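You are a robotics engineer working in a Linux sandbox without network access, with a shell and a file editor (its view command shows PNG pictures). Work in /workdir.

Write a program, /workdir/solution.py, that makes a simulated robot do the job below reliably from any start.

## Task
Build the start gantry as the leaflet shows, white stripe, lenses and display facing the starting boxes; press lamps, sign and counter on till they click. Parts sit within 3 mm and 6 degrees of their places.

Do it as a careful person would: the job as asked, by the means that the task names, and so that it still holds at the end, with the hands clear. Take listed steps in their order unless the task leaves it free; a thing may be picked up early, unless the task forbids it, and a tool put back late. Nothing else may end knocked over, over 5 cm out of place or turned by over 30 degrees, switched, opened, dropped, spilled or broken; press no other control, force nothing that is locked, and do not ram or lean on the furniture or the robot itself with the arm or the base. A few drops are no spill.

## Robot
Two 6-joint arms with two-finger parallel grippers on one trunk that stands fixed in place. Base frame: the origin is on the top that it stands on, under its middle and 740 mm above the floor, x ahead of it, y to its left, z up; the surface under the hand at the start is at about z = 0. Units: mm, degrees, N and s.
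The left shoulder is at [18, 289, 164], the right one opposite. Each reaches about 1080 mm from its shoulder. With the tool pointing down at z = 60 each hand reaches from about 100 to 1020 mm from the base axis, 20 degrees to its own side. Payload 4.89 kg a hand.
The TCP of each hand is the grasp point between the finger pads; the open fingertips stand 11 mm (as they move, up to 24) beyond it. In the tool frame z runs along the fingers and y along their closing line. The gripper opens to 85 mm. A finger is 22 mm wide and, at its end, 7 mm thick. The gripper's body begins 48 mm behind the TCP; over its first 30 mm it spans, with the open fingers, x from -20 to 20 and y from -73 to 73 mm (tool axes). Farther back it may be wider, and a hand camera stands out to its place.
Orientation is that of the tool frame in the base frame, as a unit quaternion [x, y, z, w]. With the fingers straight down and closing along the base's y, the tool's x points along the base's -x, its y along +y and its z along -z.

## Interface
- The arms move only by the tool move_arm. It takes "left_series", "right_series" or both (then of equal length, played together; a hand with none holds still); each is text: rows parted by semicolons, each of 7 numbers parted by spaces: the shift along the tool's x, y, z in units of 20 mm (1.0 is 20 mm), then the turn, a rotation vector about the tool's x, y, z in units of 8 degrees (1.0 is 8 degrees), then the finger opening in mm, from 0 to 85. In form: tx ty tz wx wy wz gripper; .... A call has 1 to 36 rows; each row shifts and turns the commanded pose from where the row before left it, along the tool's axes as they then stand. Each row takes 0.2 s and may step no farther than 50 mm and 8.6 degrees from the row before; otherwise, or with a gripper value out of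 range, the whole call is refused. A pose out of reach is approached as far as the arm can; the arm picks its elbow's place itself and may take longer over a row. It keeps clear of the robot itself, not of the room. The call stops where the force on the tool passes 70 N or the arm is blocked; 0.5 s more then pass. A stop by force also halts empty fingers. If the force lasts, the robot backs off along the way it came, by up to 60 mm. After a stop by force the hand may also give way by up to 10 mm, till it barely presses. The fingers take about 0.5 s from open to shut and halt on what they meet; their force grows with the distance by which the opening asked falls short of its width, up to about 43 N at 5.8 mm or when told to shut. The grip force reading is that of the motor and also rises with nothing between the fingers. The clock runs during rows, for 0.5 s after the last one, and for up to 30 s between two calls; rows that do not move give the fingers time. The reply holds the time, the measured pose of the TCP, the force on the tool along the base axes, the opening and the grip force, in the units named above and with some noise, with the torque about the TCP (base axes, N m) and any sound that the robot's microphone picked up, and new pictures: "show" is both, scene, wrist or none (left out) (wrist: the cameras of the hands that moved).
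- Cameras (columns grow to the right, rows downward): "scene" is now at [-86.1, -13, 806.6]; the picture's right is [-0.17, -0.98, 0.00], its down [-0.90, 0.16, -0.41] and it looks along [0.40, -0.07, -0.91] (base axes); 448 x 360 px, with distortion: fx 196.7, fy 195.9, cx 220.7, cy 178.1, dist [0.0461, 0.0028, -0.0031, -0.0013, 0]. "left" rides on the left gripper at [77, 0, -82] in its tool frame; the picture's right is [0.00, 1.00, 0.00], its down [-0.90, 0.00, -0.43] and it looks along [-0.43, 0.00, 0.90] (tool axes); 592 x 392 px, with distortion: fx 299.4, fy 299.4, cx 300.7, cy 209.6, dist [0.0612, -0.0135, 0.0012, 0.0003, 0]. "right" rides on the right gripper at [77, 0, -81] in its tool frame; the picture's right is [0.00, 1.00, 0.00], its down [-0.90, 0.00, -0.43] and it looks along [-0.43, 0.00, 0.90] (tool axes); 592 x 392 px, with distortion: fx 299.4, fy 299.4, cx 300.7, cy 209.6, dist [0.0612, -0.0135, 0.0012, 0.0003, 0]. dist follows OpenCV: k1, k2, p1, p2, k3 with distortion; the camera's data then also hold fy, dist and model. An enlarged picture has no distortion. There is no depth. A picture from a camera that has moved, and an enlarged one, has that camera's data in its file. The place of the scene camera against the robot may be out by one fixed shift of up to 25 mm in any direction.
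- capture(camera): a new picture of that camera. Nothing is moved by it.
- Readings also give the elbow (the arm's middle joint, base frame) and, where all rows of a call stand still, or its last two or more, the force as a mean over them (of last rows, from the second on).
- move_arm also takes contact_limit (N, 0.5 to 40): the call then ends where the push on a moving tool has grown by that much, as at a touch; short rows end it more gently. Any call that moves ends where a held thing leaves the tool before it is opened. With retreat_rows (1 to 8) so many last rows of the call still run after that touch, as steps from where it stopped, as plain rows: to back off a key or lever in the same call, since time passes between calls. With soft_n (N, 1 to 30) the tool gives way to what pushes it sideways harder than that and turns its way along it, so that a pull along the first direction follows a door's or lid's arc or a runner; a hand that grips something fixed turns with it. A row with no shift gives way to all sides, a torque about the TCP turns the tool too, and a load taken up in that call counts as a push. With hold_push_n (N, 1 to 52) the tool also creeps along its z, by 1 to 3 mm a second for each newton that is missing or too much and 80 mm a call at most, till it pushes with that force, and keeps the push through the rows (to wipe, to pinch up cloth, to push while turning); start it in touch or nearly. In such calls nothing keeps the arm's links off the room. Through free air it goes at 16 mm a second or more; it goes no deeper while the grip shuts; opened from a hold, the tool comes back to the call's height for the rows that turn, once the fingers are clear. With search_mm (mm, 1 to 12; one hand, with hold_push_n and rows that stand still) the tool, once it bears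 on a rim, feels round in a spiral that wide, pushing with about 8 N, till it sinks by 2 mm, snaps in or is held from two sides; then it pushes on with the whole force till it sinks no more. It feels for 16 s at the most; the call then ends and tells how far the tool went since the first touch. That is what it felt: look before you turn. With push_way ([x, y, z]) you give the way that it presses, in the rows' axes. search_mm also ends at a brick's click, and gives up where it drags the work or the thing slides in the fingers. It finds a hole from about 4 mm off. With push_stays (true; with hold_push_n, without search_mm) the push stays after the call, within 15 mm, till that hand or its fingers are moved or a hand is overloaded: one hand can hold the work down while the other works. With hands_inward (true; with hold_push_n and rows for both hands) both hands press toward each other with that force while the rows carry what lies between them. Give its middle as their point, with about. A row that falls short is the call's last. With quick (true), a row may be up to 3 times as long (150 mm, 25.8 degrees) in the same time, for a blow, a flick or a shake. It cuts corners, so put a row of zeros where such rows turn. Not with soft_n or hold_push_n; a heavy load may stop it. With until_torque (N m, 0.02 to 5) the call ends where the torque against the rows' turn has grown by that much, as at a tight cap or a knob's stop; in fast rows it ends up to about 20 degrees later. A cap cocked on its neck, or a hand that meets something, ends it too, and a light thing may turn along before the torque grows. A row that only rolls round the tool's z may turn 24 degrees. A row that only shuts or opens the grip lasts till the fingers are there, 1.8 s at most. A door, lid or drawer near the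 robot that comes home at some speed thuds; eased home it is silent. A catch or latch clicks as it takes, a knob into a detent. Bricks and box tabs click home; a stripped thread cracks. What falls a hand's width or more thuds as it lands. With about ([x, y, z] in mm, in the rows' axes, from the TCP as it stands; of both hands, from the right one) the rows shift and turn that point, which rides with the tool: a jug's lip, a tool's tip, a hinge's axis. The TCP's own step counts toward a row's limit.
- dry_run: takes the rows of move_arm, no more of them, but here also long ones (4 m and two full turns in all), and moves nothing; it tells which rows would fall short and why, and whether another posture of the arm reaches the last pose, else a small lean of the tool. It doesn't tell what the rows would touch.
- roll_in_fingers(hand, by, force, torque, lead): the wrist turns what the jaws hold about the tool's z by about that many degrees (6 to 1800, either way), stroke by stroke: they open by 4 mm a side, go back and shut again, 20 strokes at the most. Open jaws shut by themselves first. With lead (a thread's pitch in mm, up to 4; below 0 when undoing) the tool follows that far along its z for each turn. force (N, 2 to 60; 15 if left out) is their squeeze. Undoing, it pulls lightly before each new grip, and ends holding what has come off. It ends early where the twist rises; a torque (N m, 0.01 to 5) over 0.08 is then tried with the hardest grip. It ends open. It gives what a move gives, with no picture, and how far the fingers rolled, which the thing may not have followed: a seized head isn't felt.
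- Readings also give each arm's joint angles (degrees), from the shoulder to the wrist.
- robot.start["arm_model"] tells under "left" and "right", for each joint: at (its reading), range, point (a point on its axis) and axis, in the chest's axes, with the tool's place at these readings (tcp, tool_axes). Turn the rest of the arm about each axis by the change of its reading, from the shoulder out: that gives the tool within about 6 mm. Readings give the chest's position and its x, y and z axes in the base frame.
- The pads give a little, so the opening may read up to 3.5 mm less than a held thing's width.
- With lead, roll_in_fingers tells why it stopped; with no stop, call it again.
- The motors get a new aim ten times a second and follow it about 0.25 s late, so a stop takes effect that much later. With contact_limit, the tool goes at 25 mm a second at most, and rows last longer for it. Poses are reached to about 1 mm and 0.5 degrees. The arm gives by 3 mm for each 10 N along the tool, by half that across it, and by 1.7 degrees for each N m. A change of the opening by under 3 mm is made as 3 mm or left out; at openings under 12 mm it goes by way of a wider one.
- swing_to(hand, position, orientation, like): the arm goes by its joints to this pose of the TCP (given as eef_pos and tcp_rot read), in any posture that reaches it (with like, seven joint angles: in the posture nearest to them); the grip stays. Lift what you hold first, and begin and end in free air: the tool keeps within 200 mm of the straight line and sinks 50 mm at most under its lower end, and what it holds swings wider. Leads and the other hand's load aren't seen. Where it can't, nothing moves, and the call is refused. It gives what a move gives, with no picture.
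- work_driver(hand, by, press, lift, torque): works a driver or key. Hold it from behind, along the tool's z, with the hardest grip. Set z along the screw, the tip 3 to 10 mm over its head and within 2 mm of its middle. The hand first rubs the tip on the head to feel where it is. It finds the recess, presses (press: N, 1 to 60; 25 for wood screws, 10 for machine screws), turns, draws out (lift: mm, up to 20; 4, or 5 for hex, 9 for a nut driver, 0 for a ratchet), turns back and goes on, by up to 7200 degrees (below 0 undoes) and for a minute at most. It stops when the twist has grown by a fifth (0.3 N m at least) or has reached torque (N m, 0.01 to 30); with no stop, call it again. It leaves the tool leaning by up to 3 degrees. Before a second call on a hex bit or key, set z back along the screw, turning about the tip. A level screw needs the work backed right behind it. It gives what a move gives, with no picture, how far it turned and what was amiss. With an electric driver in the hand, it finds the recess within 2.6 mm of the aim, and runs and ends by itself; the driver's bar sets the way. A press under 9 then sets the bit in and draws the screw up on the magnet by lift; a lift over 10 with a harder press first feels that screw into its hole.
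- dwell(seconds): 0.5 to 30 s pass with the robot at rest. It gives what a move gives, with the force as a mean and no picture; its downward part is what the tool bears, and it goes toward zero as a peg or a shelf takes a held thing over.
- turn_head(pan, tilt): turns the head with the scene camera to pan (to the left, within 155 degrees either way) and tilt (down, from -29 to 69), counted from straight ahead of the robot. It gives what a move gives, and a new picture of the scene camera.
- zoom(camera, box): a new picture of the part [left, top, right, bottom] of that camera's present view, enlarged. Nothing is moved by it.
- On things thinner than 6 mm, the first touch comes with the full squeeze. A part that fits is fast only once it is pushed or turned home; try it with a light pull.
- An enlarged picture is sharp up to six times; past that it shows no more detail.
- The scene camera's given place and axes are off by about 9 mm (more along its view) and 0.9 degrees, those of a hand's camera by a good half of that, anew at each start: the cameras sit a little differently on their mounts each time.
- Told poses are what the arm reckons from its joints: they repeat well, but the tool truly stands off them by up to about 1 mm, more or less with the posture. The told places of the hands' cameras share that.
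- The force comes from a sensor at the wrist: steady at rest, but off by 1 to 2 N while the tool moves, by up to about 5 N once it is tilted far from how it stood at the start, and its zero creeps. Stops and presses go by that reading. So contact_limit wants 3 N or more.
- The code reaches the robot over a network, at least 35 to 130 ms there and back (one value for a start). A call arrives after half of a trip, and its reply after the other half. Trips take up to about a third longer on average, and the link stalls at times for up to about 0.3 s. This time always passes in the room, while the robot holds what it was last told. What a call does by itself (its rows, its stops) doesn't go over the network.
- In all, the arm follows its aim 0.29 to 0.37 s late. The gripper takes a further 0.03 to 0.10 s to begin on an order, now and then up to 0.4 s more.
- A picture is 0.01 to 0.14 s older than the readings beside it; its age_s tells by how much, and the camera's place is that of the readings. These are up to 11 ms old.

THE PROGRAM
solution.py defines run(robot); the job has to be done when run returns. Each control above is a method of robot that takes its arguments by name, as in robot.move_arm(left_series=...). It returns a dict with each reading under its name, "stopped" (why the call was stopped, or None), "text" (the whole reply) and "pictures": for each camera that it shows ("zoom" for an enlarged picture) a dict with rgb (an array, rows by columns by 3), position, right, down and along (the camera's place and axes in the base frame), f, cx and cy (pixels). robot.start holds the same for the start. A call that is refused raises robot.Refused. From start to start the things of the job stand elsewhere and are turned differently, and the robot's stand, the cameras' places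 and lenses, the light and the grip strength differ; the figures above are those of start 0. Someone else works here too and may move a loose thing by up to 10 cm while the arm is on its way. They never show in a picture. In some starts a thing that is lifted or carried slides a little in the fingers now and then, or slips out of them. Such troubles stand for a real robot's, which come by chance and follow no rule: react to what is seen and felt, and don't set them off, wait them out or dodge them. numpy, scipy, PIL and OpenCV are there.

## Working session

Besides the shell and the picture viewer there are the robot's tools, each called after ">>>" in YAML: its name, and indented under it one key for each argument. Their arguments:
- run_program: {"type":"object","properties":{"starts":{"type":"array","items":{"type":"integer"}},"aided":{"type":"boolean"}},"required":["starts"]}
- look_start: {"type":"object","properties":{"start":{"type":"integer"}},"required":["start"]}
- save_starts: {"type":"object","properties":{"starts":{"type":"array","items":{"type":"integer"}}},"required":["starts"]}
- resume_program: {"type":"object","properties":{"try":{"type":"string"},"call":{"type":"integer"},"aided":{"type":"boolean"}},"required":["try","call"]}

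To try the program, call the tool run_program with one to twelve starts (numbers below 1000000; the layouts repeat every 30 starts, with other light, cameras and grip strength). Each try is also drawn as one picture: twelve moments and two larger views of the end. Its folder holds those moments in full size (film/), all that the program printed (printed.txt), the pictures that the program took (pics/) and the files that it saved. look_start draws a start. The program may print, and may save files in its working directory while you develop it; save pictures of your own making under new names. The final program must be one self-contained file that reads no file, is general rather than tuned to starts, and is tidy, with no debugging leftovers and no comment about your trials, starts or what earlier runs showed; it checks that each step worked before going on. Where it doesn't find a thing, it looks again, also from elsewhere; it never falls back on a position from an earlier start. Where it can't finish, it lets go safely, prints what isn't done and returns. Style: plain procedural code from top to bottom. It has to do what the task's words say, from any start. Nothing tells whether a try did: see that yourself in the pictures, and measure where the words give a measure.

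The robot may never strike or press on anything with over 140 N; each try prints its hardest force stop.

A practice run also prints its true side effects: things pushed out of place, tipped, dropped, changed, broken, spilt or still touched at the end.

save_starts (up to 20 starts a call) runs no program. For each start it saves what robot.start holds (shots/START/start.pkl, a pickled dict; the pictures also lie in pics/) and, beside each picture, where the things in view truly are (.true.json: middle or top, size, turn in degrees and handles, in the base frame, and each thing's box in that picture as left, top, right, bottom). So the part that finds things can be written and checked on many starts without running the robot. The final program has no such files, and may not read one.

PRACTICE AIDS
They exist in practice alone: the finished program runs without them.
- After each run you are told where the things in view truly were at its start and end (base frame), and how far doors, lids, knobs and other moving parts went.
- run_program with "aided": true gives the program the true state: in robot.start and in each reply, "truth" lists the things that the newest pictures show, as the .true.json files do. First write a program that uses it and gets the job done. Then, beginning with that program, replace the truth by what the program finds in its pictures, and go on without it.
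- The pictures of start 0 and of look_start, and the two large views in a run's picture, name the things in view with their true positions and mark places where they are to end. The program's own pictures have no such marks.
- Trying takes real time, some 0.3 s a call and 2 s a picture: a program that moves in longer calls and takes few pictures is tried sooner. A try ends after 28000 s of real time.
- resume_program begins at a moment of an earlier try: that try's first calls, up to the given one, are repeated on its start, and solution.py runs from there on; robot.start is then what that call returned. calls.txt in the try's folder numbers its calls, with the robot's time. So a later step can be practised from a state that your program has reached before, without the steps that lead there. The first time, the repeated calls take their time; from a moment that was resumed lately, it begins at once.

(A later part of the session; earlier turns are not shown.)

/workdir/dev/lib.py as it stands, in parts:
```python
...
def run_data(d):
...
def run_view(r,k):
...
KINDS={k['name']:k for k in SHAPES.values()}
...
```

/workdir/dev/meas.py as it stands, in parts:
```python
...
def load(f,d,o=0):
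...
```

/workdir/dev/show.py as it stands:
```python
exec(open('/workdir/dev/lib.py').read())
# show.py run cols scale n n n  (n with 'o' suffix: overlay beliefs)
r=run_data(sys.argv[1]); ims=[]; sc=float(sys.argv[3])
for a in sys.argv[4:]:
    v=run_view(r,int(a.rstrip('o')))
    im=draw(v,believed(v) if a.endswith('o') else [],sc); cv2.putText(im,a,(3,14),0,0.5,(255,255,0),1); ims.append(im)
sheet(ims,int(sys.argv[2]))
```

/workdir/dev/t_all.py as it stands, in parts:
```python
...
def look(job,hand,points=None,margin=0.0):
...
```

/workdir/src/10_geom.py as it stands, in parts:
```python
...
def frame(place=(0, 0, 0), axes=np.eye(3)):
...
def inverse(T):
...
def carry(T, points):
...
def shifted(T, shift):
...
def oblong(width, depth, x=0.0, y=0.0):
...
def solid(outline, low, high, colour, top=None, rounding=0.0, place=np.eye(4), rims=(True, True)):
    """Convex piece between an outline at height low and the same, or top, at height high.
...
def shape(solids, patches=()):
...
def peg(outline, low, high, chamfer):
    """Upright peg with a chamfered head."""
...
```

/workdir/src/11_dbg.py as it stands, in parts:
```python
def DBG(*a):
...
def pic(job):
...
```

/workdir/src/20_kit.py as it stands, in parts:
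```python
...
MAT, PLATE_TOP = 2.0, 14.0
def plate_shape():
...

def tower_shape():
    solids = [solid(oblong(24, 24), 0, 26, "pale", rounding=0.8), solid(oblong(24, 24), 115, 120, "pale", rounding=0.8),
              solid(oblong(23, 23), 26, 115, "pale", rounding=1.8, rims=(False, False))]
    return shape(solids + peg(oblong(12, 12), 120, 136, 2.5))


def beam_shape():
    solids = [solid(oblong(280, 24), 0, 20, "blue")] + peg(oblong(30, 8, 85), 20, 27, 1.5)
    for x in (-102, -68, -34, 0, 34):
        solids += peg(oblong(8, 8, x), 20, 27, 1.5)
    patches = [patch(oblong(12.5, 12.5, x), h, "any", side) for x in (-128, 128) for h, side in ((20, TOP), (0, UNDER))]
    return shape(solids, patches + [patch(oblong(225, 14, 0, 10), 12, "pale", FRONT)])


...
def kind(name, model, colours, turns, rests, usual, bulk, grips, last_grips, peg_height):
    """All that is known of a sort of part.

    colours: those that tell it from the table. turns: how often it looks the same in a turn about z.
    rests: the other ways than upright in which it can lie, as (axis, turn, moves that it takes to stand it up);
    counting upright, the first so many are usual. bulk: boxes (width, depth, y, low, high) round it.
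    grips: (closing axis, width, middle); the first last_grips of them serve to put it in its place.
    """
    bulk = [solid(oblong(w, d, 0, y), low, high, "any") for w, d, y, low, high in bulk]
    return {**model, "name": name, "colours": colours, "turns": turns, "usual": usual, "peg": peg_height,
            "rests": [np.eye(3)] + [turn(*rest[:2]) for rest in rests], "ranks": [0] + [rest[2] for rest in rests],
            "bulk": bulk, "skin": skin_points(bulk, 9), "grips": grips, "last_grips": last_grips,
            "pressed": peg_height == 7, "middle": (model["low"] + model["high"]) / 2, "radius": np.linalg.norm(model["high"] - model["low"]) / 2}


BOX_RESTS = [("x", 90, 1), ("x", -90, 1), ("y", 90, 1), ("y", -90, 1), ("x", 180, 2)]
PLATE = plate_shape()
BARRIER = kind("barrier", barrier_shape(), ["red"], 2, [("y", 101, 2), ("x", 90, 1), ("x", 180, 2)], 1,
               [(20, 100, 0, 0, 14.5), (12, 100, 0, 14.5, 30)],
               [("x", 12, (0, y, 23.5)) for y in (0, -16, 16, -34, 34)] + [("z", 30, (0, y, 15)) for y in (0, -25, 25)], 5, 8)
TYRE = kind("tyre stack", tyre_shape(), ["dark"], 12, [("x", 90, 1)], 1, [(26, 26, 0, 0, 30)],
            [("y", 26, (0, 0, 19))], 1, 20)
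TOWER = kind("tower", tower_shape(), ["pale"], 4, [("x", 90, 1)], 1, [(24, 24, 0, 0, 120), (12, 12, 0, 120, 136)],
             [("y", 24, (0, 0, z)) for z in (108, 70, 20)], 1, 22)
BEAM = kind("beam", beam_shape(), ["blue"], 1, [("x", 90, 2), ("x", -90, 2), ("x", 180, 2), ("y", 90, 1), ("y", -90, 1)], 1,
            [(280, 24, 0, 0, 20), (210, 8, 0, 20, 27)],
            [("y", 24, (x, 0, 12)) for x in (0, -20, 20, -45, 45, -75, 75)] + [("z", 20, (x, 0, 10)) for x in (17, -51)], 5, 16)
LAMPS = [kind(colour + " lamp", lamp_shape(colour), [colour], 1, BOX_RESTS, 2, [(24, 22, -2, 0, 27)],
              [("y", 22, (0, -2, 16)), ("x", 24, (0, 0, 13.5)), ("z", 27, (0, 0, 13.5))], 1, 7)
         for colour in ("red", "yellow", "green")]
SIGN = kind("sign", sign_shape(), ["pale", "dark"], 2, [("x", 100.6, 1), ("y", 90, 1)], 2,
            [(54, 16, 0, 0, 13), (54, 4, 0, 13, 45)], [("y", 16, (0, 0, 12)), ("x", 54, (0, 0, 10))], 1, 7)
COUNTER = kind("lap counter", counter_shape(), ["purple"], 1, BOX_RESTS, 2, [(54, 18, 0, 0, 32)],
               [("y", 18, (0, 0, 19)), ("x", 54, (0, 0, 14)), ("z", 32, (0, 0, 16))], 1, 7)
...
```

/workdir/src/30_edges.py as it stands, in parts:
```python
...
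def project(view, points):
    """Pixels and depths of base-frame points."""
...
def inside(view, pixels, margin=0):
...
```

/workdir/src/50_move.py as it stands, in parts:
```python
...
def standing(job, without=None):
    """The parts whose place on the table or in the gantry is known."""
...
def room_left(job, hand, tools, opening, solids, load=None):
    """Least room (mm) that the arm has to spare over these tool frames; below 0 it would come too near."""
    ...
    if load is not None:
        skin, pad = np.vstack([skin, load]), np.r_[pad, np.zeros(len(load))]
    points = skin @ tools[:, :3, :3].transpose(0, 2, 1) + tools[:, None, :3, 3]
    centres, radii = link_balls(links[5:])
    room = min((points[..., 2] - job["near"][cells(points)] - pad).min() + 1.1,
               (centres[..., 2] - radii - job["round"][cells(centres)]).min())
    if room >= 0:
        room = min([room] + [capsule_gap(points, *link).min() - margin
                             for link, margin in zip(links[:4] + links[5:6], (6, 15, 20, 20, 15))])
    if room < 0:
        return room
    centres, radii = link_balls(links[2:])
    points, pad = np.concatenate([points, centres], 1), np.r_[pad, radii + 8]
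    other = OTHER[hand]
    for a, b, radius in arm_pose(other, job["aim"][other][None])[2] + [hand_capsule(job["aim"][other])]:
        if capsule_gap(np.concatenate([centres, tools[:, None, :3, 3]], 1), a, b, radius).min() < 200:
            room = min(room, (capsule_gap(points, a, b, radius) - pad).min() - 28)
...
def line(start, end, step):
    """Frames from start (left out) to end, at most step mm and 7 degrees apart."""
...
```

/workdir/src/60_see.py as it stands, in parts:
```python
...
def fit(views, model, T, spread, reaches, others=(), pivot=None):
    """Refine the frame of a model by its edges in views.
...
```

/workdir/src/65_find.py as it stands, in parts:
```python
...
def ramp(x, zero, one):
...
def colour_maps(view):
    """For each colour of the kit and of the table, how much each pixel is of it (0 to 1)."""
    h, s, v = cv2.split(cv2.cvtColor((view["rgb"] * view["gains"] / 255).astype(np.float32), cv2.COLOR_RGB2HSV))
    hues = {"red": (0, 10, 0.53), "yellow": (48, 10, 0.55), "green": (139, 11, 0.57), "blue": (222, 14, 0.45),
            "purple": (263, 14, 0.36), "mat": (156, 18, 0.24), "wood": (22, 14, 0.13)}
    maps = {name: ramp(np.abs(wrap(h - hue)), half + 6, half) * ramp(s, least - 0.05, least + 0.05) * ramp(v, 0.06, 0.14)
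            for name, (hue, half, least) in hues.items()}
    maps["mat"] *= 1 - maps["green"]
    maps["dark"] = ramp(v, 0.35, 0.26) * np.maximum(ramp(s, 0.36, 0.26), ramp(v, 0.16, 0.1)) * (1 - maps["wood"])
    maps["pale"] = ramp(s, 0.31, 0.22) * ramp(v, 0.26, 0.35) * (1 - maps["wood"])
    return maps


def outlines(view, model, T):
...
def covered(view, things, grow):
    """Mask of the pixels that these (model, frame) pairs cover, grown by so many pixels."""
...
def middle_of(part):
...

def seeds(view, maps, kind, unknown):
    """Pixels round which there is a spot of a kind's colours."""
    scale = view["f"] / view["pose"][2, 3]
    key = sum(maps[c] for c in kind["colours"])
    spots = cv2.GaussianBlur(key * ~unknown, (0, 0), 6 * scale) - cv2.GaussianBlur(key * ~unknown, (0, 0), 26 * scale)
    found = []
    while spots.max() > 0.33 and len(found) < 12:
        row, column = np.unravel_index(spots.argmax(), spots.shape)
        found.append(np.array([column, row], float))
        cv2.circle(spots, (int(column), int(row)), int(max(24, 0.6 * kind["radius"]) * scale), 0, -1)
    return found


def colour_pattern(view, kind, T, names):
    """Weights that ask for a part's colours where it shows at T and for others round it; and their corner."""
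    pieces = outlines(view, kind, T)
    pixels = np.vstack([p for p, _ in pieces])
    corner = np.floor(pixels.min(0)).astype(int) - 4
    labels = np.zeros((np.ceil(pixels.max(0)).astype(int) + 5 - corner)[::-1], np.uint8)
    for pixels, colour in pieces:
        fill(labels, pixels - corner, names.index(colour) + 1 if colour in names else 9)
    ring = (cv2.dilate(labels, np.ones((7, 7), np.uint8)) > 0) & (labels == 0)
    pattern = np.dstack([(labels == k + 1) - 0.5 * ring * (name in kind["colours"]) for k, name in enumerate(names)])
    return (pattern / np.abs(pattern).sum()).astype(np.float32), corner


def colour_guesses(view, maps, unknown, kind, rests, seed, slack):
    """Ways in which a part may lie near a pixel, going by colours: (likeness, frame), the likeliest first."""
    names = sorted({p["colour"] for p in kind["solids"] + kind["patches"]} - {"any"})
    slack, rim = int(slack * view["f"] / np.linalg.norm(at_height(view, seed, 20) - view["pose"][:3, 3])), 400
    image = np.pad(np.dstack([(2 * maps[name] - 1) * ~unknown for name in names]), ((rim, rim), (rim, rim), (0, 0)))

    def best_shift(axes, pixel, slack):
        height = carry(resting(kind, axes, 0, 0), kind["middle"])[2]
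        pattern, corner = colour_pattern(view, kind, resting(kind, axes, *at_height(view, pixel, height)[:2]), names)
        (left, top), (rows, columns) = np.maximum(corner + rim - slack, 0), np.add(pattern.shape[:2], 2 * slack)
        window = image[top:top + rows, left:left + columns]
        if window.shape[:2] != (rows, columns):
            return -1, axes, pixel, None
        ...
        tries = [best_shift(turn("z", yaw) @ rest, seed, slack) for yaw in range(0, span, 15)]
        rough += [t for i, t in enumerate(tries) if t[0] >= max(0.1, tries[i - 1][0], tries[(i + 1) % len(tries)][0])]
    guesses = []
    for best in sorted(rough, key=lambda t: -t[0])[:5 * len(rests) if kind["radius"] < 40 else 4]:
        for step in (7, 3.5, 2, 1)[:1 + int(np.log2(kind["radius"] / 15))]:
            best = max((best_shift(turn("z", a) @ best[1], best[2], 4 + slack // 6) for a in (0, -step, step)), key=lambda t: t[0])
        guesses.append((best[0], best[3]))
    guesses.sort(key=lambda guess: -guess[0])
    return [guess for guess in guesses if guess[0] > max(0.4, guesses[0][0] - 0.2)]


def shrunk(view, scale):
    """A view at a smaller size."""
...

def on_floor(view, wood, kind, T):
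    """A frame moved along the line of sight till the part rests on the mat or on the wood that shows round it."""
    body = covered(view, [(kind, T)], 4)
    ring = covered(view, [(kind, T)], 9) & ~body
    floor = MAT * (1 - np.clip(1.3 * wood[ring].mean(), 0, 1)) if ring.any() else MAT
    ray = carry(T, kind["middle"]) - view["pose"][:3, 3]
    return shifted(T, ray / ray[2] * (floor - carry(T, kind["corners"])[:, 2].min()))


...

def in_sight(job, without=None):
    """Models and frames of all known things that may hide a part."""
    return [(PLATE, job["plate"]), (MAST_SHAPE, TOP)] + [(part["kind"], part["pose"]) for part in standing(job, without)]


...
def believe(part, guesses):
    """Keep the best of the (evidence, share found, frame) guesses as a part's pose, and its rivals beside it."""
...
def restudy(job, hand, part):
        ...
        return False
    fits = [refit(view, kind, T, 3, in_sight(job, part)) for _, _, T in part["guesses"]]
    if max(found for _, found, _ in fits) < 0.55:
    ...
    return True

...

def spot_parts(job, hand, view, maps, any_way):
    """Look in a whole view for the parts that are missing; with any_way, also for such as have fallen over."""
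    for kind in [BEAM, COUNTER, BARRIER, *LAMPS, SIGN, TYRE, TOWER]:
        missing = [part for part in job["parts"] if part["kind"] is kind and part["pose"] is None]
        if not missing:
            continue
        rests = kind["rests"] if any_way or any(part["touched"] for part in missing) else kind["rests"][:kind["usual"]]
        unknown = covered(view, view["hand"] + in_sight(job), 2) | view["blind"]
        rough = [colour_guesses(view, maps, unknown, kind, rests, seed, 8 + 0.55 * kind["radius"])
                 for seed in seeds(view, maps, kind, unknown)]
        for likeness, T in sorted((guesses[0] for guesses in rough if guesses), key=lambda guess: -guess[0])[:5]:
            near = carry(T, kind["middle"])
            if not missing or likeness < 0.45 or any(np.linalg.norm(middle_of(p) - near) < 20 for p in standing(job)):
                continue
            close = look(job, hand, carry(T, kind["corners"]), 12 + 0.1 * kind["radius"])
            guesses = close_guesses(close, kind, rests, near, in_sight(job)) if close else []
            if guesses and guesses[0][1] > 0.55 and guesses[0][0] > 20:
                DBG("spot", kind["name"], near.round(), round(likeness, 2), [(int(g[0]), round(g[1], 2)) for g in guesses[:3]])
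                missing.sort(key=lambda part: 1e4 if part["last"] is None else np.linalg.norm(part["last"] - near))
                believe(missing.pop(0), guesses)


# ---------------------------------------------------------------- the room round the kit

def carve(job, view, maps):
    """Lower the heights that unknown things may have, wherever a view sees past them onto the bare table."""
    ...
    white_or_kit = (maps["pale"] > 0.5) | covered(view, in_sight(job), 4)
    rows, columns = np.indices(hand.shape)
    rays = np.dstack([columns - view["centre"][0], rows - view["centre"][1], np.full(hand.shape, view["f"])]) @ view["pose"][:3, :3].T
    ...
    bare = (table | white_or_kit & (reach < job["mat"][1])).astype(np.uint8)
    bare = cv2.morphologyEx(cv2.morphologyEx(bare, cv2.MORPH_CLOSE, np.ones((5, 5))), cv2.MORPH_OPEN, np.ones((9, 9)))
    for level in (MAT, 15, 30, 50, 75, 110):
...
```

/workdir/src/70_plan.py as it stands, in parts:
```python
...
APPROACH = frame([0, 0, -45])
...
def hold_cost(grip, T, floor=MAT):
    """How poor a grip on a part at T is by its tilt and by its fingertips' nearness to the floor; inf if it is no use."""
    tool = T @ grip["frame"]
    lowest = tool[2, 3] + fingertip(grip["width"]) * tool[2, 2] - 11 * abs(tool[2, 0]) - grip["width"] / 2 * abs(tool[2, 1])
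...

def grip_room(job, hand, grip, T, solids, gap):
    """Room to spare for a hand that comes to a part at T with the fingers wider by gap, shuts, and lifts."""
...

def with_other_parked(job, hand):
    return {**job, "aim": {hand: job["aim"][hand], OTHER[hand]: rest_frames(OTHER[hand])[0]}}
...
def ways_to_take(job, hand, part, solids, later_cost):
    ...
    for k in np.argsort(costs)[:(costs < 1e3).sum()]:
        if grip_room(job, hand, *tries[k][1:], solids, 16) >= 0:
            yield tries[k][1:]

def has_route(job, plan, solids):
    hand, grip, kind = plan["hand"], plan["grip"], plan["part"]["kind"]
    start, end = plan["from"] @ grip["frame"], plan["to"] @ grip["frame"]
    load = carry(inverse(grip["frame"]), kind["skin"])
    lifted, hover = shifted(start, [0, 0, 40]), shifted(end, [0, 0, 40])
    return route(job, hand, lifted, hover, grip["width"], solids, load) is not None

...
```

```bash
cd /workdir; cat dev/t_probe.py; ls shots; python3 - <<'E'
import glob,json,numpy as np
for n in range(20):
    things={}
    for f in glob.glob(f'/workdir/shots/{n}/pics/*.true.json'):
        for t in json.load(open(f))['things']: things[(t['name'],tuple(t['centre']))]=t
    out=[]
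    for (nm,c),t in things.items():
        if any(k in nm for k in ('barrier','tyre stack','tower','beam','sign','counter','lamp')) and 'leaflet' not in nm:
            r=np.hypot(c[0]-60,c[1]+420); r0=np.hypot(c[0],c[1])
            if r<215 or r0<200: out.append(f"{nm.split()[-1]}({c[0]:.0f},{c[1]:.0f}) r{r:.0f}")
    print(n,out)
E
```

```text
import pickle
def run(robot):
    job=new_job(robot); job["near"][:]=-50; job["round"][:]=-50
    for hand in SIDE: glide(job, hand, shifted(job["aim"][hand], [0, 0, max(0, 370 - job["aim"][hand][2, 3])]), 40)
    park(job,"left")
    travel(job,"right",downward([400,-420,250]),70)
    rng=np.random.default_rng(0); out=[]
    while len(out)<260:
        r,a,z=rng.uniform(105,300),rng.uniform(-80,90),rng.uniform(10,140)
        if len(out)%4==3:
            p=[rng.uniform(60,170),rng.uniform(-150,100),rng.uniform(10,200)]
        else: p=[60+r*np.cos(np.radians(a)),-420+r*np.sin(np.radians(a)),z]
        T=frame(p,turn("z",rng.uniform(0,360))@turn("y",rng.uniform(-60,60))@DOWN)
        J,l,links=arm_pose("right",T[None])
        if l[0]<-3: continue
        pts=carry(T,hand_skin(70))[None]
        g=min([capsule_gap(pts,*k).min() for k in links[:6]]+[gaps(pts[0],s).min() for s in MAST])
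        if not -15<g<45 and l[0]>3: continue
        A=shifted(T,[*unit(T[:2,3]-([0,0] if len(out)%4==3 else [60,-420]))*110,30])
        if arm_pose("right",A[None])[1][0]<2: continue
        B=shifted(A,[0,0,100]); sw=sweep("right",job["aim"]["right"],B)
        fr=sw[::max(1,len(sw)//6)]+[B,A]; n0=len(fr); fr+=line(A,T,5)[:36-n0]
        try: t=robot.dry_run(right_series=rows_text(job["aim"]["right"],fr,70))["text"]
        except robot.Refused as e: t="REF"+str(e)
        out.append((fr,n0,t))
    pickle.dump(out,open("p.pkl","wb"))
0
1
10
11
12
13
14
15
16
17
18
19
2
3
4
5
6
7
8
9
0 []
1 []
2 ['stack(253,-477) r201', 'lamp(142,-297) r148', 'sign(233,-395) r175', 'counter(182,-543) r173']
3 []
4 ['barrier(100,-211) r213', 'sign(147,-503) r120']
5 ['lamp(68,-172) r248', 'lamp(136,-286) r154', 'lamp(63,-96) r324', 'sign(258,-432) r198']
6 ['beam(157,-276) r174', 'counter(57,-150) r270']
7 ['sign(187,-295) r178', 'counter(106,-118) r305']
8 ['beam(184,11) r448', 'lamp(105,-63) r360']
9 ['beam(177,-369) r128']
10 ['stack(248,-316) r215', 'lamp(163,28) r460', 'counter(207,-398) r149']
11 ['barrier(158,-270) r179']
12 ['stack(43,-93) r327', 'lamp(111,-32) r391', 'counter(97,-232) r192']
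13 []
14 ['barrier(92,71) r492', 'stack(118,-249) r181', 'lamp(198,-13) r430']
15 ['lamp(142,-9) r419', 'counter(251,-352) r203']
16 ['beam(259,-367) r206']
17 []
18 ['lamp(128,-12) r414']
19 []
```

```bash
cd /workdir; python3 - <<'E'
import re
s=open('src/50_move.py').read()
s=s.replace("zip(links[:4] + links[5:6], (6, 15, 20, 20, 15))","zip(links[:4] + links[5:6], (28, 22, 28, 34, 22))")
open('src/50_move.py','w').write(s)
s=open('src/70_plan.py').read()
old=s[s.index("def grip_room"):s.index("def with_other_parked")]
new='''def lift_off(job, hand, grip, T, solids):
    """Where a hand can lift a part that lies at T: straight up, or else back the way it came. None if neither."""
    tool, load = T @ grip["frame"], carry(inverse(grip["frame"]), kind_skin(grip))
    for end in (shifted(tool, [0, 0, 40]), shifted(tool, [0, 0, 12]) @ APPROACH):
        if room_left(job, hand, line(tool, end, 25), grip["width"], solids) >= 0:
            return end
    return None


def grip_room(job, hand, grip, T, solids, gap, lift=40):
    """Room to spare for a hand that comes to a part at T with the fingers wider by gap, shuts, and lifts."""
    tool = T @ grip["frame"]
    room = room_left(job, hand, [shifted(tool, [0, 0, z]) for z in range(0, lift + 1, 20)], grip["width"], solids)
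    if room < 0:
        return room
    return min(room, room_left(job, hand, [tool, tool @ frame([0, 0, -20]), tool @ APPROACH], grip["width"] + gap, solids))


'''
new=new.replace('''tool, load = T @ grip["frame"], carry(inverse(grip["frame"]), kind_skin(grip))''','''tool = T @ grip["frame"]''')
s=s.replace(old,new)
s=s.replace('''        if grip_room(job, hand, *tries[k][1:], solids, 16) >= 0:
            yield''','''        if grip_room(job, hand, *tries[k][1:], solids, 16, 0) >= 0 and lift_off(job, hand, *tries[k][1:], solids) is not None:
            yield''')
s=s.replace('''    start, end = plan["from"] @ grip["frame"], plan["to"] @ grip["frame"]
    load = carry(inverse(grip["frame"]), kind["skin"])
    lifted, hover = shifted(start, [0, 0, 40]), shifted(end, [0, 0, 40])
''','''    load = carry(inverse(grip["frame"]), kind["skin"])
    lifted, hover = lift_off(job, hand, grip, plan["from"], solids), shifted(plan["to"] @ grip["frame"], [0, 0, 40])
''')
open('src/70_plan.py','w').write(s)
E
time python3 dev/feas.py; python3 dev/plan_test.py
```

```text
sign r120: 14+0/39 sign r145: 34+0/45 sign r175: 38+2/45 sign r210: 45+0/45 sign r250: 45+0/45
counter r120: 32+0/45 counter r145: 45+0/45 counter r175: 45+0/45 counter r210: 45+0/45 counter r250: 45+0/45
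red r120: 42+0/45 red r145: 45+0/45 red r175: 45+0/45 red r210: 45+0/45 red r250: 45+0/45
tyre r120: 15+0/15 tyre r145: 15+0/15 tyre r175: 15+0/15 tyre r210: 15+0/15 tyre r250: 15+0/15
tower r120: 15+0/15 tower r145: 15+0/15 tower r175: 15+0/15 tower r210: 15+0/15 tower r250: 15+0/15
barrier r120: 12+0/15 barrier r145: 30+0/30 barrier r175: 30+0/30 barrier r210: 30+0/30 barrier r250: 30+0/30
{'barrier': 1076, 'tyre': 336, 'tower': 742, 'beam': 1310, 'red': 3696, 'yellow': 3696, 'green': 3696, 'sign': 2000, 'counter': 3696}
0 10s red :f45/45  yell:f30/60  gree:f30/60  sign:MOVE11/11 f56/45  lap :MOVE15/15 f45/45  beam:S15/15 
1 5s tyre:S15/15  red :MOVE f45/45  yell:f30/60  gree:f30/60  sign:MOVE34/34 f41/60  lap :f30/60  beam:S15/15 
2 3s tyre:S15/15  red :f45/45  yell:f45/45  gree:MOVE f45/45  sign:MOVE34/34 f56/45  lap :MOVE30/30 f45/45 
3 4s barr:S30/30  tyre:S15/15  red :f30/60  yell:f45/45  gree:f30/60  sign:MOVE f41/60  lap :f30/60  beam:S15/15 
4 4s barr:S15/15  red :MOVE15/15 f45/45  yell:f45/45  gree:f45/45  sign:NONE[ 147. -503.    6.] lap :MOVE f45/45  sign:NONE[ 147. -503.    6.] sign:NONE[ 147. -503.    6.] beam:S15/15  sign:NONE[ 147. -503.    6.]
5 7s barr:S15/15  tyre:S15/15  red :f45/45  yell:MOVE30/30 f45/45  gree:MOVE f45/45  sign:MOVE26/26 f56/45  lap :f45/45  beam:S15/15 
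6 9s barr:S15/15  tyre:S30/30  red :MOVE f45/45  yell:MOVE f45/45  gree:f30/60  sign:MOVE f56/45  lap :MOVE f45/45  beam:S30/30 
9 5s barr:S15/15  tyre:S15/15  red :MOVE f45/45  yell:MOVE f45/45  gree:f45/45  sign:f41/60  lap :MOVE f45/45  beam:MOVE30/30 S 
10 8s barr:S15/15  tyre:S15/15  tyre:S15/15  red :f45/45  yell:f45/45  gree:f45/45  sign:MOVE f56/45  lap :MOVE30/30 f45/45  beam:S15/15 
12 5s red :MOVE f45/45  yell:f45/45  gree:MOVE15/15 f45/45  sign:MOVE f56/45  lap :MOVE15/15 f45/45  beam:S15/15 
14 14s tyre:S15/15  red :f30/60  yell:MOVE f45/45  gree:LMOVE f45/45  sign:NONE[ 347. -331.    6.] lap :f45/45  sign:MOVE11/11 f56/45  beam:S15/15 
16 3s red :f30/60  yell:MOVE30/30 f45/45  gree:MOVE f45/45  sign:f41/60  lap :f45/45  beam:S15/15 
18 17s barr:S15/15  red :MOVE f45/45  yell:f45/45  gree:MOVE f45/45  sign:MOVE f56/45  lap :MOVE30/30 f45/45 
19 66s red :MOVE15/15 f45/45  yell:MOVE30/30 f45/45  gree:MOVE f45/45  sign:NONE[ 455. -330.    6.] lap :f45/45  sign:MOVE f56/45 
real	0m45.605s
user	1m16.484s
sys	0m0.413s
```

```bash
cd /workdir; grep -E "lower|press" runs/014_start14/log.txt | cut -c1-150 | tail -22; grep -h LOST runs/01[34]*/log.txt | cut -c1-250; python3 - <<'E'
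exec(open('/workdir/dev/lib.py').read())
r=run_data('014_start0')
for k,m in enumerate(r['meta'],1):
    if k>len(r['meta'])-75 and m['f']<400 and any('tower' in t['name'] and t['tilt']>45 for t in m['truth']): print(k,end=' ')
print(len(r['meta']))
E
```

```text
   lower [ 0.2 -0.4 -0.4] [-1.4, -3.4, 5.2] ["right joints allow a turn about the tool's z of: [130.0, -210.0]", 'chest position: [-0.0, -0.1, 164.0]'
   lower [-0.1 -0.4 -0.6] [-0.6, 0.3, 4.1] ["right joints allow a turn about the tool's z of: [160.0, -180.0]", 'chest position: [-0.0, -0.1, 164.0]',
   lower [-0.1  0.3 -1.8] [-0.2, 0.3, 2.1] ["right joints allow a turn about the tool's z of: [220.0, -130.0]", 'chest position: [-0.0, -0.1, 164.0]',
   lower [-0.1 -0.1 -0.4] [-0.1, 0.0, 0.4] ["right joints allow a turn about the tool's z of: [240.0, -100.0]", 'chest position: [-0.0, -0.1, 164.0]',
   lower [-0.1 -0.3 -0.3] [-1.1, -0.9, 5.4] ["right joints allow a turn about the tool's z of: [130.0, -210.0]", 'chest position: [-0.0, -0.1, 164.0]'
   lower [-0.1  0.1 -0.5] [-0.7, 0.4, 5.4] ["right joints allow a turn about the tool's z of: [160.0, -180.0]", 'chest position: [-0.0, -0.1, 164.0]',
   lower [-0.3 -0.5 -0.7] [-0.7, -0.7, 6.0] ["right joints allow a turn about the tool's z of: [230.0, -120.0]", 'chest position: [-0.0, -0.1, 164.0]'
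   lower [ 0.3 -0.   4.4] [-0.1, -0.1, 1.9] ["right joints allow a turn about the tool's z of: [230.0, -110.0]", 'chest position: [-0.0, -0.1, 164.0]'
   press [-0.3 -0.2 -0.1] [0.1, -0.4, 1.7] ['right_joint angles: [31.4, -6.3, 0.0, 120.7, 114.5, 90.1, -58.5]', 'right_elbow: [17.0, -437.9, 585.8]', 
   press [ 0.8 -0.1 -0.2] [-2.9, -2.3, 31.0] ['right_joint angles: [31.4, -6.2, 0.0, 120.8, 114.8, 90.1, -58.6]', 'right_elbow: [17.1, -438.1, 586.8]'
   lower [ 0.8 -0.1  1. ] [-0.7, -0.7, 8.2] ["right joints allow a turn about the tool's z of: [230.0, -110.0]", 'chest position: [-0.0, -0.1, 164.0]'
   press [ 1.7 -0.2  0.1] [-2.4, -2.6, 30.5] ['right_joint angles: [27.2, -10.2, 0.0, 124.3, 114.9, 90.0, -62.9]', 'right_elbow: [-10.0, -448.0, 581.8
   lower [0.5 0.6 0.7] [0.9, -0.1, 8.3] ["right joints allow a turn about the tool's z of: [60.0, -280.0]", 'chest position: [-0.0, -0.1, 164.0]', 'ch
   press [ 1.6  0.4 -0.2] [-0.6, -0.4, 31.3] ['right_joint angles: [23.2, -13.9, 0.0, 127.0, 114.0, 90.5, 113.2]', 'right_elbow: [-36.9, -454.1, 577.1
   lower [ 0.7 -0.2  1.1] [-0.9, -0.8, 9.2] ["right joints allow a turn about the tool's z of: [220.0, -120.0]", 'chest position: [-0.0, -0.1, 164.0]'
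   press [0.6 0.1 0.1] [-2.4, -4.1, 30.4] ['right_joint angles: [37.1, 0.1, 0.0, 114.8, 114.9, 90.3, -53.1]', 'right_elbow: [56.0, -414.1, 588.8]', "r
   lower [ 0.6 -0.2  1.2] [-1.0, -0.9, 7.5] ["right joints allow a turn about the tool's z of: [250.0, -90.0]", 'chest position: [-0.0, -0.1, 164.0]',
   press [ 1.7 -0.2 -0. ] [-3.5, -3.0, 31.0] ['right_joint angles: [13.8, -19.4, 0.0, 129.9, 110.7, 89.5, -76.2]', 'right_elbow: [-79.2, -447.0, 564.8
LOST tower 0.0 [ 395. -303.  122.] ['head pan, tilt: [-9.9, 65.9]', 'stopped in row 9 (right hand): the held thing left the tool; the commanded pose is now the measured one']
184 190 196 202 209 211 217 223 229 235 241 247 253 258
```

```bash
cd /workdir; grep -E "snap" runs/014_start14/log.txt | sed -E "s/\['right_joint.*head pan[^]]*\]',//; s/\[\"right joints.*head pan[^]]*\]',//" | cut -c1-330 | head -6; python3 dev/show.py 014_start0 3 0.8 184 190 196
```

```text
   press [-0.3 -0.2 -0.1] [0.1, -0.4, 1.7]  'heard: snap', 'stopped in row 8 (right hand): it sank and bears again, or is held from two sides; the commanded pose is now the measured one']
   press [ 1.7 -0.2  0.1] [-2.4, -2.6, 30.5]  'heard: snap']
   press [ 1.6  0.4 -0.2] [-0.6, -0.4, 31.3]  'heard: snap']
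   press [0.6 0.1 0.1] [-2.4, -4.1, 30.4]  'heard: snap']
   press [ 1.7 -0.2 -0. ] [-3.5, -3.0, 31.0]  'heard: snap']
```

View /tmp/a.png

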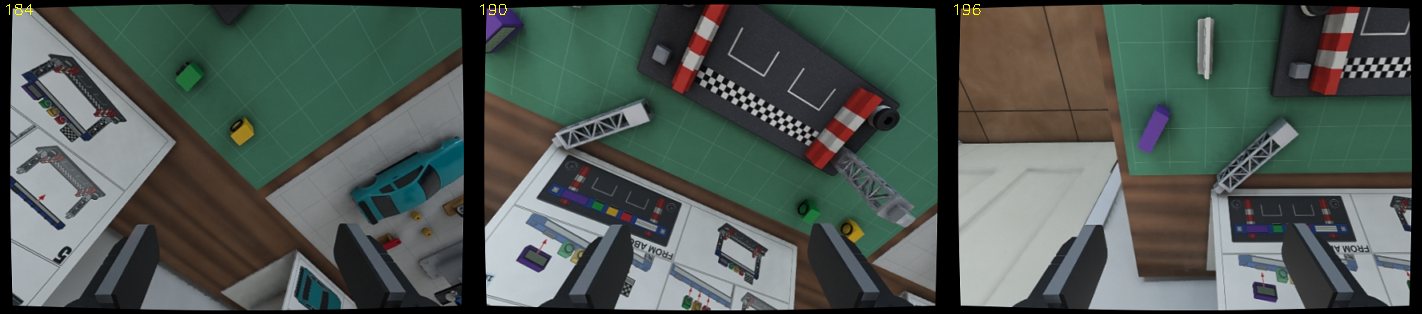

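```bash
cd /workdir; cp -r src /tmp/src_v1; python3 - <<'E'
def sub(path, old, new, count=1):
    s=open(path).read(); assert old in s, (path, old); open(path,'w').write(s.replace(old,new,count))
def between(path, a, b, new):
    s=open(path).read(); i=s.index(a); j=s.index(b,i) if b else len(s); open(path,'w').write(s[:i]+new+s[j:])

# kit
K='src/20_kit.py'
between(K,'def tower_shape','def beam_shape','''def tower_shape():
    solids = [solid(oblong(24, 24), low, high, "lattice", rounding=0.8) for low, high in ((0, 26), (115, 120))]
    solids += [solid(oblong(23, 23), 26, 115, "lattice", rounding=1.8, rims=(False, False))]
    return shape(solids + peg(oblong(12, 12), 120, 136, 2.5))


''')
sub(K,'tower_shape(), ["pale"]','tower_shape(), ["lattice"]')
sub(K,'''            "pressed": peg_height == 7, "middle": (model["low"] + model["high"]) / 2, "radius": np.linalg.norm(model["high"] - model["low"]) / 2}''',
'''            "middle": (model["low"] + model["high"]) / 2, "radius": np.linalg.norm(model["high"] - model["low"]) / 2}''')
sub(K,'''PLATE = plate_shape()
''','''PLATE = plate_shape()
PLATE_PRINT = {"solids": PLATE["solids"][1:] + [solid(oblong(172, 22, 0, 27.8), -1, 0, "pale")], "patches": PLATE["patches"]}
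''')

F='src/65_find.py'
sub(F,'''    maps["pale"] = ramp(s, 0.31, 0.22) * ramp(v, 0.26, 0.35) * (1 - maps["wood"])
''','''    maps["pale"] = ramp(s, 0.31, 0.22) * ramp(v, 0.26, 0.35) * (1 - maps["wood"])
    mesh = 2 * int(5 * view["f"] / view["pose"][2, 3]) + 1
    maps["lattice"] = cv2.morphologyEx(maps["pale"], cv2.MORPH_CLOSE, np.ones((mesh, mesh)))
''')
between(F,'def seeds','def colour_pattern','''def table_depth(view):
    """For each pixel, how far ahead (x) its line of sight meets the table."""
    rows, columns = np.indices(view["rgb"].shape[:2])
    rays = np.dstack([columns - view["centre"][0], rows - view["centre"][1], np.full(rows.shape, view["f"])])
    rays = rays @ view["pose"][:3, :3].T
    return view["pose"][0, 3] + rays[..., 0] * view["pose"][2, 3] / np.maximum(-rays[..., 2], 1)


def telling(job, view, maps, grow):
    """For each colour, the pixels in which no known thing could account for it or be in the way."""
    clear = ~(covered(view, view["hand"] + in_sight(job)[1:], grow) | view["blind"])
    masks = dict.fromkeys(maps, clear)
    masks["dark"] = clear & ~covered(view, [(PLATE, job["plate"])], grow)
    masks["pale"] = masks["lattice"] = clear & ~covered(view, [(PLATE_PRINT, job["plate"])], grow)
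    return masks


def seeds(job, view, maps, masks, kind):
    """Pixels round which there is a spot of a kind's colours."""
    scale = view["f"] / view["pose"][2, 3]
    key = sum(maps[name] * masks[name] for name in kind["colours"])
    if job["mat"] is not None:
        key *= table_depth(view) < job["mat"][1] + 45
    spots = cv2.GaussianBlur(key, (0, 0), 6 * scale) - cv2.GaussianBlur(key, (0, 0), 26 * scale)
    found = []
    while spots.max() > 0.3 and len(found) < 12:
        row, column = np.unravel_index(spots.argmax(), spots.shape)
        found.append(np.array([column, row], float))
        cv2.circle(spots, (int(column), int(row)), int(max(24, 0.6 * kind["radius"]) * scale), 0, -1)
    return found


''')
sub(F,'def colour_guesses(view, maps, unknown, kind','def colour_guesses(view, maps, masks, kind')
sub(F,'(2 * maps[name] - 1) * ~unknown for name in names','(2 * maps[name] - 1) * masks[name] for name in names')
between(F,'def on_floor','def in_sight','''def on_floor(job, view, wood, kind, T):
    """A frame moved along the line of sight till the part rests on the plate, the mat, or the wood that shows round it."""
    body = covered(view, [(kind, T)], 4)
    ring = covered(view, [(kind, T)], 9) & ~body
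    floor = MAT * (1 - np.clip(1.3 * wood[ring].mean(), 0, 1)) if ring.any() else MAT
    middle = carry(T, kind["middle"])
    ray, lowest = middle - view["pose"][:3, 3], carry(T, kind["corners"])[:, 2].min()
    if (np.abs(carry(inverse(job["plate"]), middle + ray / ray[2] * (PLATE_TOP - lowest))[:2]) < [150, 60]).all():
        floor = PLATE_TOP
    return shifted(T, ray / ray[2] * (floor - lowest))


def refit(views, kind, T, others, propped=False):
    """Fit a part that lies flat, or may be propped up: the balance of evidence, the share of edges found, and its frame."""
    tilt = max(1, 70 / kind["radius"])
    rough, fine = [6, 6, 0.05, 0.05, 0.05, 6], [2, 2, 0.15, tilt, tilt, 3]
    if propped:
        T = fit(views, kind, T, [8, 8, 8, 10, 10, 8], (6, 4.5), others)[0]
        rough = fine = [6, 6, 6, 8, 8, 6]
    T = fit(views, kind, T, rough, (3, 1.9, 1.2), others)[0]
    T, found, matches = fit(views, kind, T, fine, (2, 1.3, 0.9, 0.7), others)
    return sum((m["counts"] * (2 * m["hit"] - 1)).sum() for m in matches), found, T


def close_guesses(job, view, kind, rests, near, propped):
    """Fit every way in which a part may lie near a point of an enlarged view; the best first."""
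    scale = view["f"] / np.linalg.norm(near - view["pose"][:3, 3])
    small = shrunk(view, min(1, max(1, 40 / kind["radius"]) / scale))
    maps = colour_maps(small)
    rough = colour_guesses(small, maps, telling(job, small, maps, 1), kind, rests, project(small, near)[0], 6 + 0.1 * kind["radius"])
    frames = [on_floor(job, small, maps["wood"], kind, T) for _, T in rough]
    fits = [refit([view], kind, T, in_sight(job), free) for T in frames for free in {False, propped}]
    return sorted(fits, key=lambda guess: -guess[0])


''')
sub(F,'refit(view, kind, T, 3, in_sight(job, part))','refit([view], kind, T, in_sight(job, part))')
between(F,'def spot_parts','# ---------------------------------------------------------------- the room','''def spot_parts(job, hand, view, maps, any_way):
    """Look in a whole view for the parts that are missing; with any_way, also for such as have fallen over."""
    for kind in [BEAM, COUNTER, BARRIER, *LAMPS, SIGN, TYRE, TOWER]:
        missing = [part for part in job["parts"] if part["kind"] is kind and part["pose"] is None]
        if not missing:
            continue
        fallen = any(part["fallen"] for part in missing)
        rests = kind["rests"] if any_way or fallen else kind["rests"][:kind["usual"]]
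        masks = telling(job, view, maps, 2)
        rough = [colour_guesses(view, maps, masks, kind, rests, seed, 8 + 0.55 * kind["radius"])
                 for seed in seeds(job, view, maps, masks, kind)]
        for likeness, T in sorted((guesses[0] for guesses in rough if guesses), key=lambda guess: -guess[0])[:5]:
            near = carry(T, kind["middle"])
            if not missing or likeness < (0.3 if fallen else 0.45) or any(np.linalg.norm(middle_of(p) - near) < 20 for p in standing(job)):
                continue
            close = look(job, hand, carry(T, kind["corners"]), 12 + 0.1 * kind["radius"])
            guesses = close_guesses(job, close, kind, rests, near, fallen) if close else []
            if fallen: DBG("  try", pic(job), kind["name"], near.round(), round(likeness, 2), [(int(g[0]), round(g[1], 2)) for g in guesses[:3]])
            if guesses and guesses[0][1] > 0.55 and guesses[0][0] > 20:
                DBG("spot", kind["name"], near.round(), round(likeness, 2), [(int(g[0]), round(g[1], 2)) for g in guesses[:3]])
                missing.sort(key=lambda part: 1e4 if part["last"] is None else np.linalg.norm(part["last"] - near))
                believe(missing.pop(0), guesses)


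''')
sub(F,'guess[0] > max(0.4, guesses[0][0] - 0.2)','guess[0] > max(0.3, guesses[0][0] - 0.2)')
between(F,'    rows, columns = np.indices(hand.shape)','    bare = cv2.morph','''    bare = (table | white_or_kit & (table_depth(view) < job["mat"][1])).astype(np.uint8)
''')
E
cat > dev/f1.py <<'E'
exec(open('/workdir/dev/lib.py').read())
r=run_data('014_start0')
def job_at(v,r,drop):
    job={'plate':v['plate'],'mat':r['mat'],'parts':[{'kind':KINDS[n],'pose':T,'hand':h,'seated':s} for n,T,h,ih,s in v['parts']]}
    return job
for k in (184,190,196,202,209,211,217):
    v=run_view(r,k); job=job_at(v,r,None); maps=colour_maps(v); masks=telling(job,v,maps,2); t0=time.time()
    tr=[t['centre'] for t in v['truth'] if 'tower' in t['name'] and t['tilt']>45]
    rough=[colour_guesses(v,maps,masks,TOWER,TOWER['rests'],s,8+.55*TOWER['radius']) for s in seeds(job,v,maps,masks,TOWER)]
    print(k,tr,[(round(g[0][0],2),carry(g[0][1],TOWER['middle']).round().tolist()) for g in rough if g],round(time.time()-t0,1))
    for j in range(k+1,k+6):
        z=run_view(r,j)
        if z['f']<400: break
        p,d=project(z,np.array(tr[0]))
        if inside(z,p,60):
            g=close_guesses(job,z,TOWER,TOWER['rests'],np.array(tr[0]),True); print('   ',j,[(int(a),round(b,2),carry(T,TOWER['middle']).round(1).tolist()) for a,b,T in g[:3]])
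E
python3 dev/f1.py
```

```text
184 [[511.0, -342.0, 14.0]] [(0.67, [380.0, 397.0, 14.0]), (0.74, [607.0, -122.0, 14.0]), (0.81, [461.0, 196.0, 14.0]), (0.82, [328.0, 195.0, 14.0]), (0.72, [411.0, 470.0, 14.0]), (0.79, [517.0, 253.0, 14.0]), (0.8, [612.0, -117.0, 14.0]), (0.75, [410.0, 422.0, 14.0]), (0.8, [618.0, -110.0, 14.0]), (0.79, [624.0, -103.0, 14.0]), (0.78, [620.0, -58.0, 14.0]), (0.79, [632.0, 1.0, 14.0])] 2.5
190 [[511.0, -342.0, 14.0]] [(0.86, [517.0, -346.0, 14.0]), (0.86, [517.0, -346.0, 14.0]), (0.86, [517.0, -346.0, 14.0]), (0.72, [510.0, 236.0, 14.0]), (0.8, [470.0, 231.0, 14.0]), (0.8, [470.0, 231.0, 14.0]), (0.72, [594.0, -177.0, 70.0]), (0.76, [581.0, -125.0, 14.0]), (0.76, [580.0, -129.0, 14.0]), (0.85, [518.0, -347.0, 14.0]), (0.76, [582.0, -37.0, 14.0])] 2.0
196 [[511.0, -342.0, 14.0]] [(0.84, [511.0, -343.0, 14.0]), (0.84, [511.0, -343.0, 14.0]), (0.83, [511.0, -343.0, 14.0]), (0.82, [554.0, -540.0, 14.0]), (0.84, [498.0, -594.0, 14.0]), (0.85, [550.0, -741.0, 14.0]), (0.84, [498.0, -668.0, 14.0]), (0.74, [618.0, -152.0, 14.0]), (0.76, [620.0, -151.0, 14.0]), (0.49, [576.0, -180.0, 14.0]), (0.82, [554.0, -540.0, 14.0]), (0.84, [543.0, -738.0, 14.0])] 2.1
202 [[511.0, -342.0, 14.0]] [(0.8, [510.0, -341.0, 14.0]), (0.8, [510.0, -341.0, 14.0]), (0.85, [461.0, -686.0, 14.0]), (0.83, [413.0, -556.0, 70.0]), (0.83, [415.0, -556.0, 70.0]), (0.86, [514.0, -667.0, 14.0]), (0.33, [573.0, -194.0, 14.0]), (0.87, [472.0, -682.0, 14.0]), (0.83, [417.0, -643.0, 14.0]), (0.78, [525.0, -553.0, 70.0]), (0.87, [471.0, -683.0, 14.0]), (0.83, [413.0, -556.0, 70.0])] 1.8
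209 [[511.0, -342.0, 14.0]] [(0.38, [503.0, -327.0, 14.0]), (0.55, [577.0, -194.0, 14.0]), (0.67, [578.0, -142.0, 14.0]), (0.5, [356.0, -165.0, 14.0]), (0.69, [578.0, -157.0, 14.0]), (0.69, [578.0, -157.0, 14.0]), (0.5, [355.0, -164.0, 14.0]), (0.69, [578.0, -157.0, 14.0]), (0.55, [325.0, -167.0, 14.0]), (0.55, [325.0, -167.0, 14.0]), (0.55, [325.0, -167.0, 14.0])] 2.7
211 [[511.0, -342.0, 14.0]] [(0.9, [514.0, -343.0, 14.0]), (0.85, [633.0, -163.0, 14.0]), (0.9, [514.0, -343.0, 14.0]), (0.85, [636.0, -165.0, 14.0]), (0.9, [514.0, -343.0, 14.0]), (0.6, [646.0, -190.0, 14.0]), (0.9, [514.0, -343.0, 14.0])] 1.2
217 [[511.0, -342.0, 14.0]] [(0.58, [-219.0, -46.0, 14.0]), (0.72, [-50.0, -227.0, 70.0]), (0.66, [-139.0, -115.0, 14.0]), (0.66, [-139.0, -115.0, 14.0]), (0.68, [-167.0, -313.0, 14.0]), (0.58, [-219.0, -46.0, 14.0]), (0.72, [-50.0, -227.0, 70.0]), (0.72, [-50.0, -227.0, 70.0])] 0.8
```

```bash
cd /workdir; cat > dev/ed.py <<'E'
def sub(path, old, new, count=1):
    path='/workdir/src/'+path; s=open(path).read(); assert old in s, (path, old); open(path,'w').write(s.replace(old,new,count))
def between(path, a, b, new):
    path='/workdir/src/'+path; s=open(path).read(); i=s.index(a); j=s.index(b,i) if b else len(s); open(path,'w').write(s[:i]+new+s[j:])
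E
python3 - <<'E'
exec(open('/workdir/dev/ed.py').read())
F='65_find.py'
between(F,'def telling','def seeds','''def telling(job, view, maps, grow):
    """For each colour, the pixels in which no known thing or wide surface could account for it or be in the way."""
    clear = ~(covered(view, view["hand"] + in_sight(job)[1:], grow) | view["blind"])
    masks = dict.fromkeys(maps, clear)
    plate, radius = covered(view, [(PLATE, job["plate"])], grow), 36 * view["f"] / view["pose"][2, 3]
    foreign = (maps["mat"] + maps["wood"] < 0.5) & ~plate & ~covered(view, view["hand"], grow)
    cores = cv2.distanceTransform(np.uint8(foreign), cv2.DIST_L2, 5) > radius
    narrow = clear & (cv2.distanceTransform(np.uint8(~cores), cv2.DIST_L2, 5) > radius + 2)
    masks["dark"] = narrow & ~plate
    masks["pale"] = masks["lattice"] = narrow & ~covered(view, [(PLATE_PRINT, job["plate"])], grow)
    return masks


''')
between(F,'        for likeness, T in sorted((guesses[0] for guesses in rough','            close = look','''        tried = []
        for likeness, T in sorted((guesses[0] for guesses in rough if guesses), key=lambda guess: -guess[0]):
            near = carry(T, kind["middle"])
            if not missing or len(tried) == 5 or likeness < (0.3 if fallen else 0.45):
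                break
            if any(np.linalg.norm(place - near) < 20 for place in tried + [middle_of(p) for p in standing(job)]):
                continue
            tried.append(near)
''')
E
python3 dev/f1.py
```

```text
184 [[511.0, -342.0, 14.0]] [(0.35, [518.0, 320.0, 14.0]), (0.34, [517.0, 313.0, 14.0]), (0.72, [409.0, 431.0, 14.0]), (0.72, [414.0, 443.0, 14.0]), (0.72, [410.0, 433.0, 14.0])] 1.2
190 [[511.0, -342.0, 14.0]] [(0.33, [511.0, 230.0, 14.0]), (0.84, [515.0, -345.0, 14.0]), (0.84, [515.0, -345.0, 14.0]), (0.84, [515.0, -345.0, 14.0]), (0.66, [581.0, -28.0, 14.0]), (0.66, [581.0, -28.0, 14.0])] 1.1
196 [[511.0, -342.0, 14.0]] [(0.82, [510.0, -342.0, 14.0]), (0.82, [510.0, -342.0, 14.0]), (0.82, [510.0, -342.0, 14.0]), (0.49, [515.0, -339.0, 14.0]), (0.34, [585.0, -539.0, 14.0])] 0.9
202 [[511.0, -342.0, 14.0]] [(0.8, [510.0, -341.0, 14.0]), (0.8, [510.0, -341.0, 14.0]), (0.33, [573.0, -194.0, 14.0])] 0.7
209 [[511.0, -342.0, 14.0]] [(0.38, [503.0, -327.0, 14.0]), (0.5, [356.0, -165.0, 14.0]), (0.5, [355.0, -164.0, 14.0]), (0.55, [325.0, -167.0, 14.0]), (0.55, [325.0, -167.0, 14.0]), (0.55, [325.0, -167.0, 14.0]), (0.53, [325.0, -152.0, 14.0]), (0.55, [325.0, -167.0, 14.0]), (0.43, [369.0, -165.0, 14.0])] 3.4
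211 [[511.0, -342.0, 14.0]] [(0.9, [514.0, -343.0, 14.0]), (0.9, [514.0, -343.0, 14.0]), (0.9, [514.0, -343.0, 14.0]), (0.9, [513.0, -343.0, 14.0])] 0.9
217 [[511.0, -342.0, 14.0]] [(0.52, [-220.0, -55.0, 14.0]), (0.66, [-139.0, -115.0, 14.0]), (0.72, [-50.0, -227.0, 70.0]), (0.66, [-139.0, -115.0, 14.0]), (0.68, [-167.0, -313.0, 14.0]), (0.72, [-50.0, -227.0, 70.0]), (0.72, [-50.0, -227.0, 70.0])] 0.8
```

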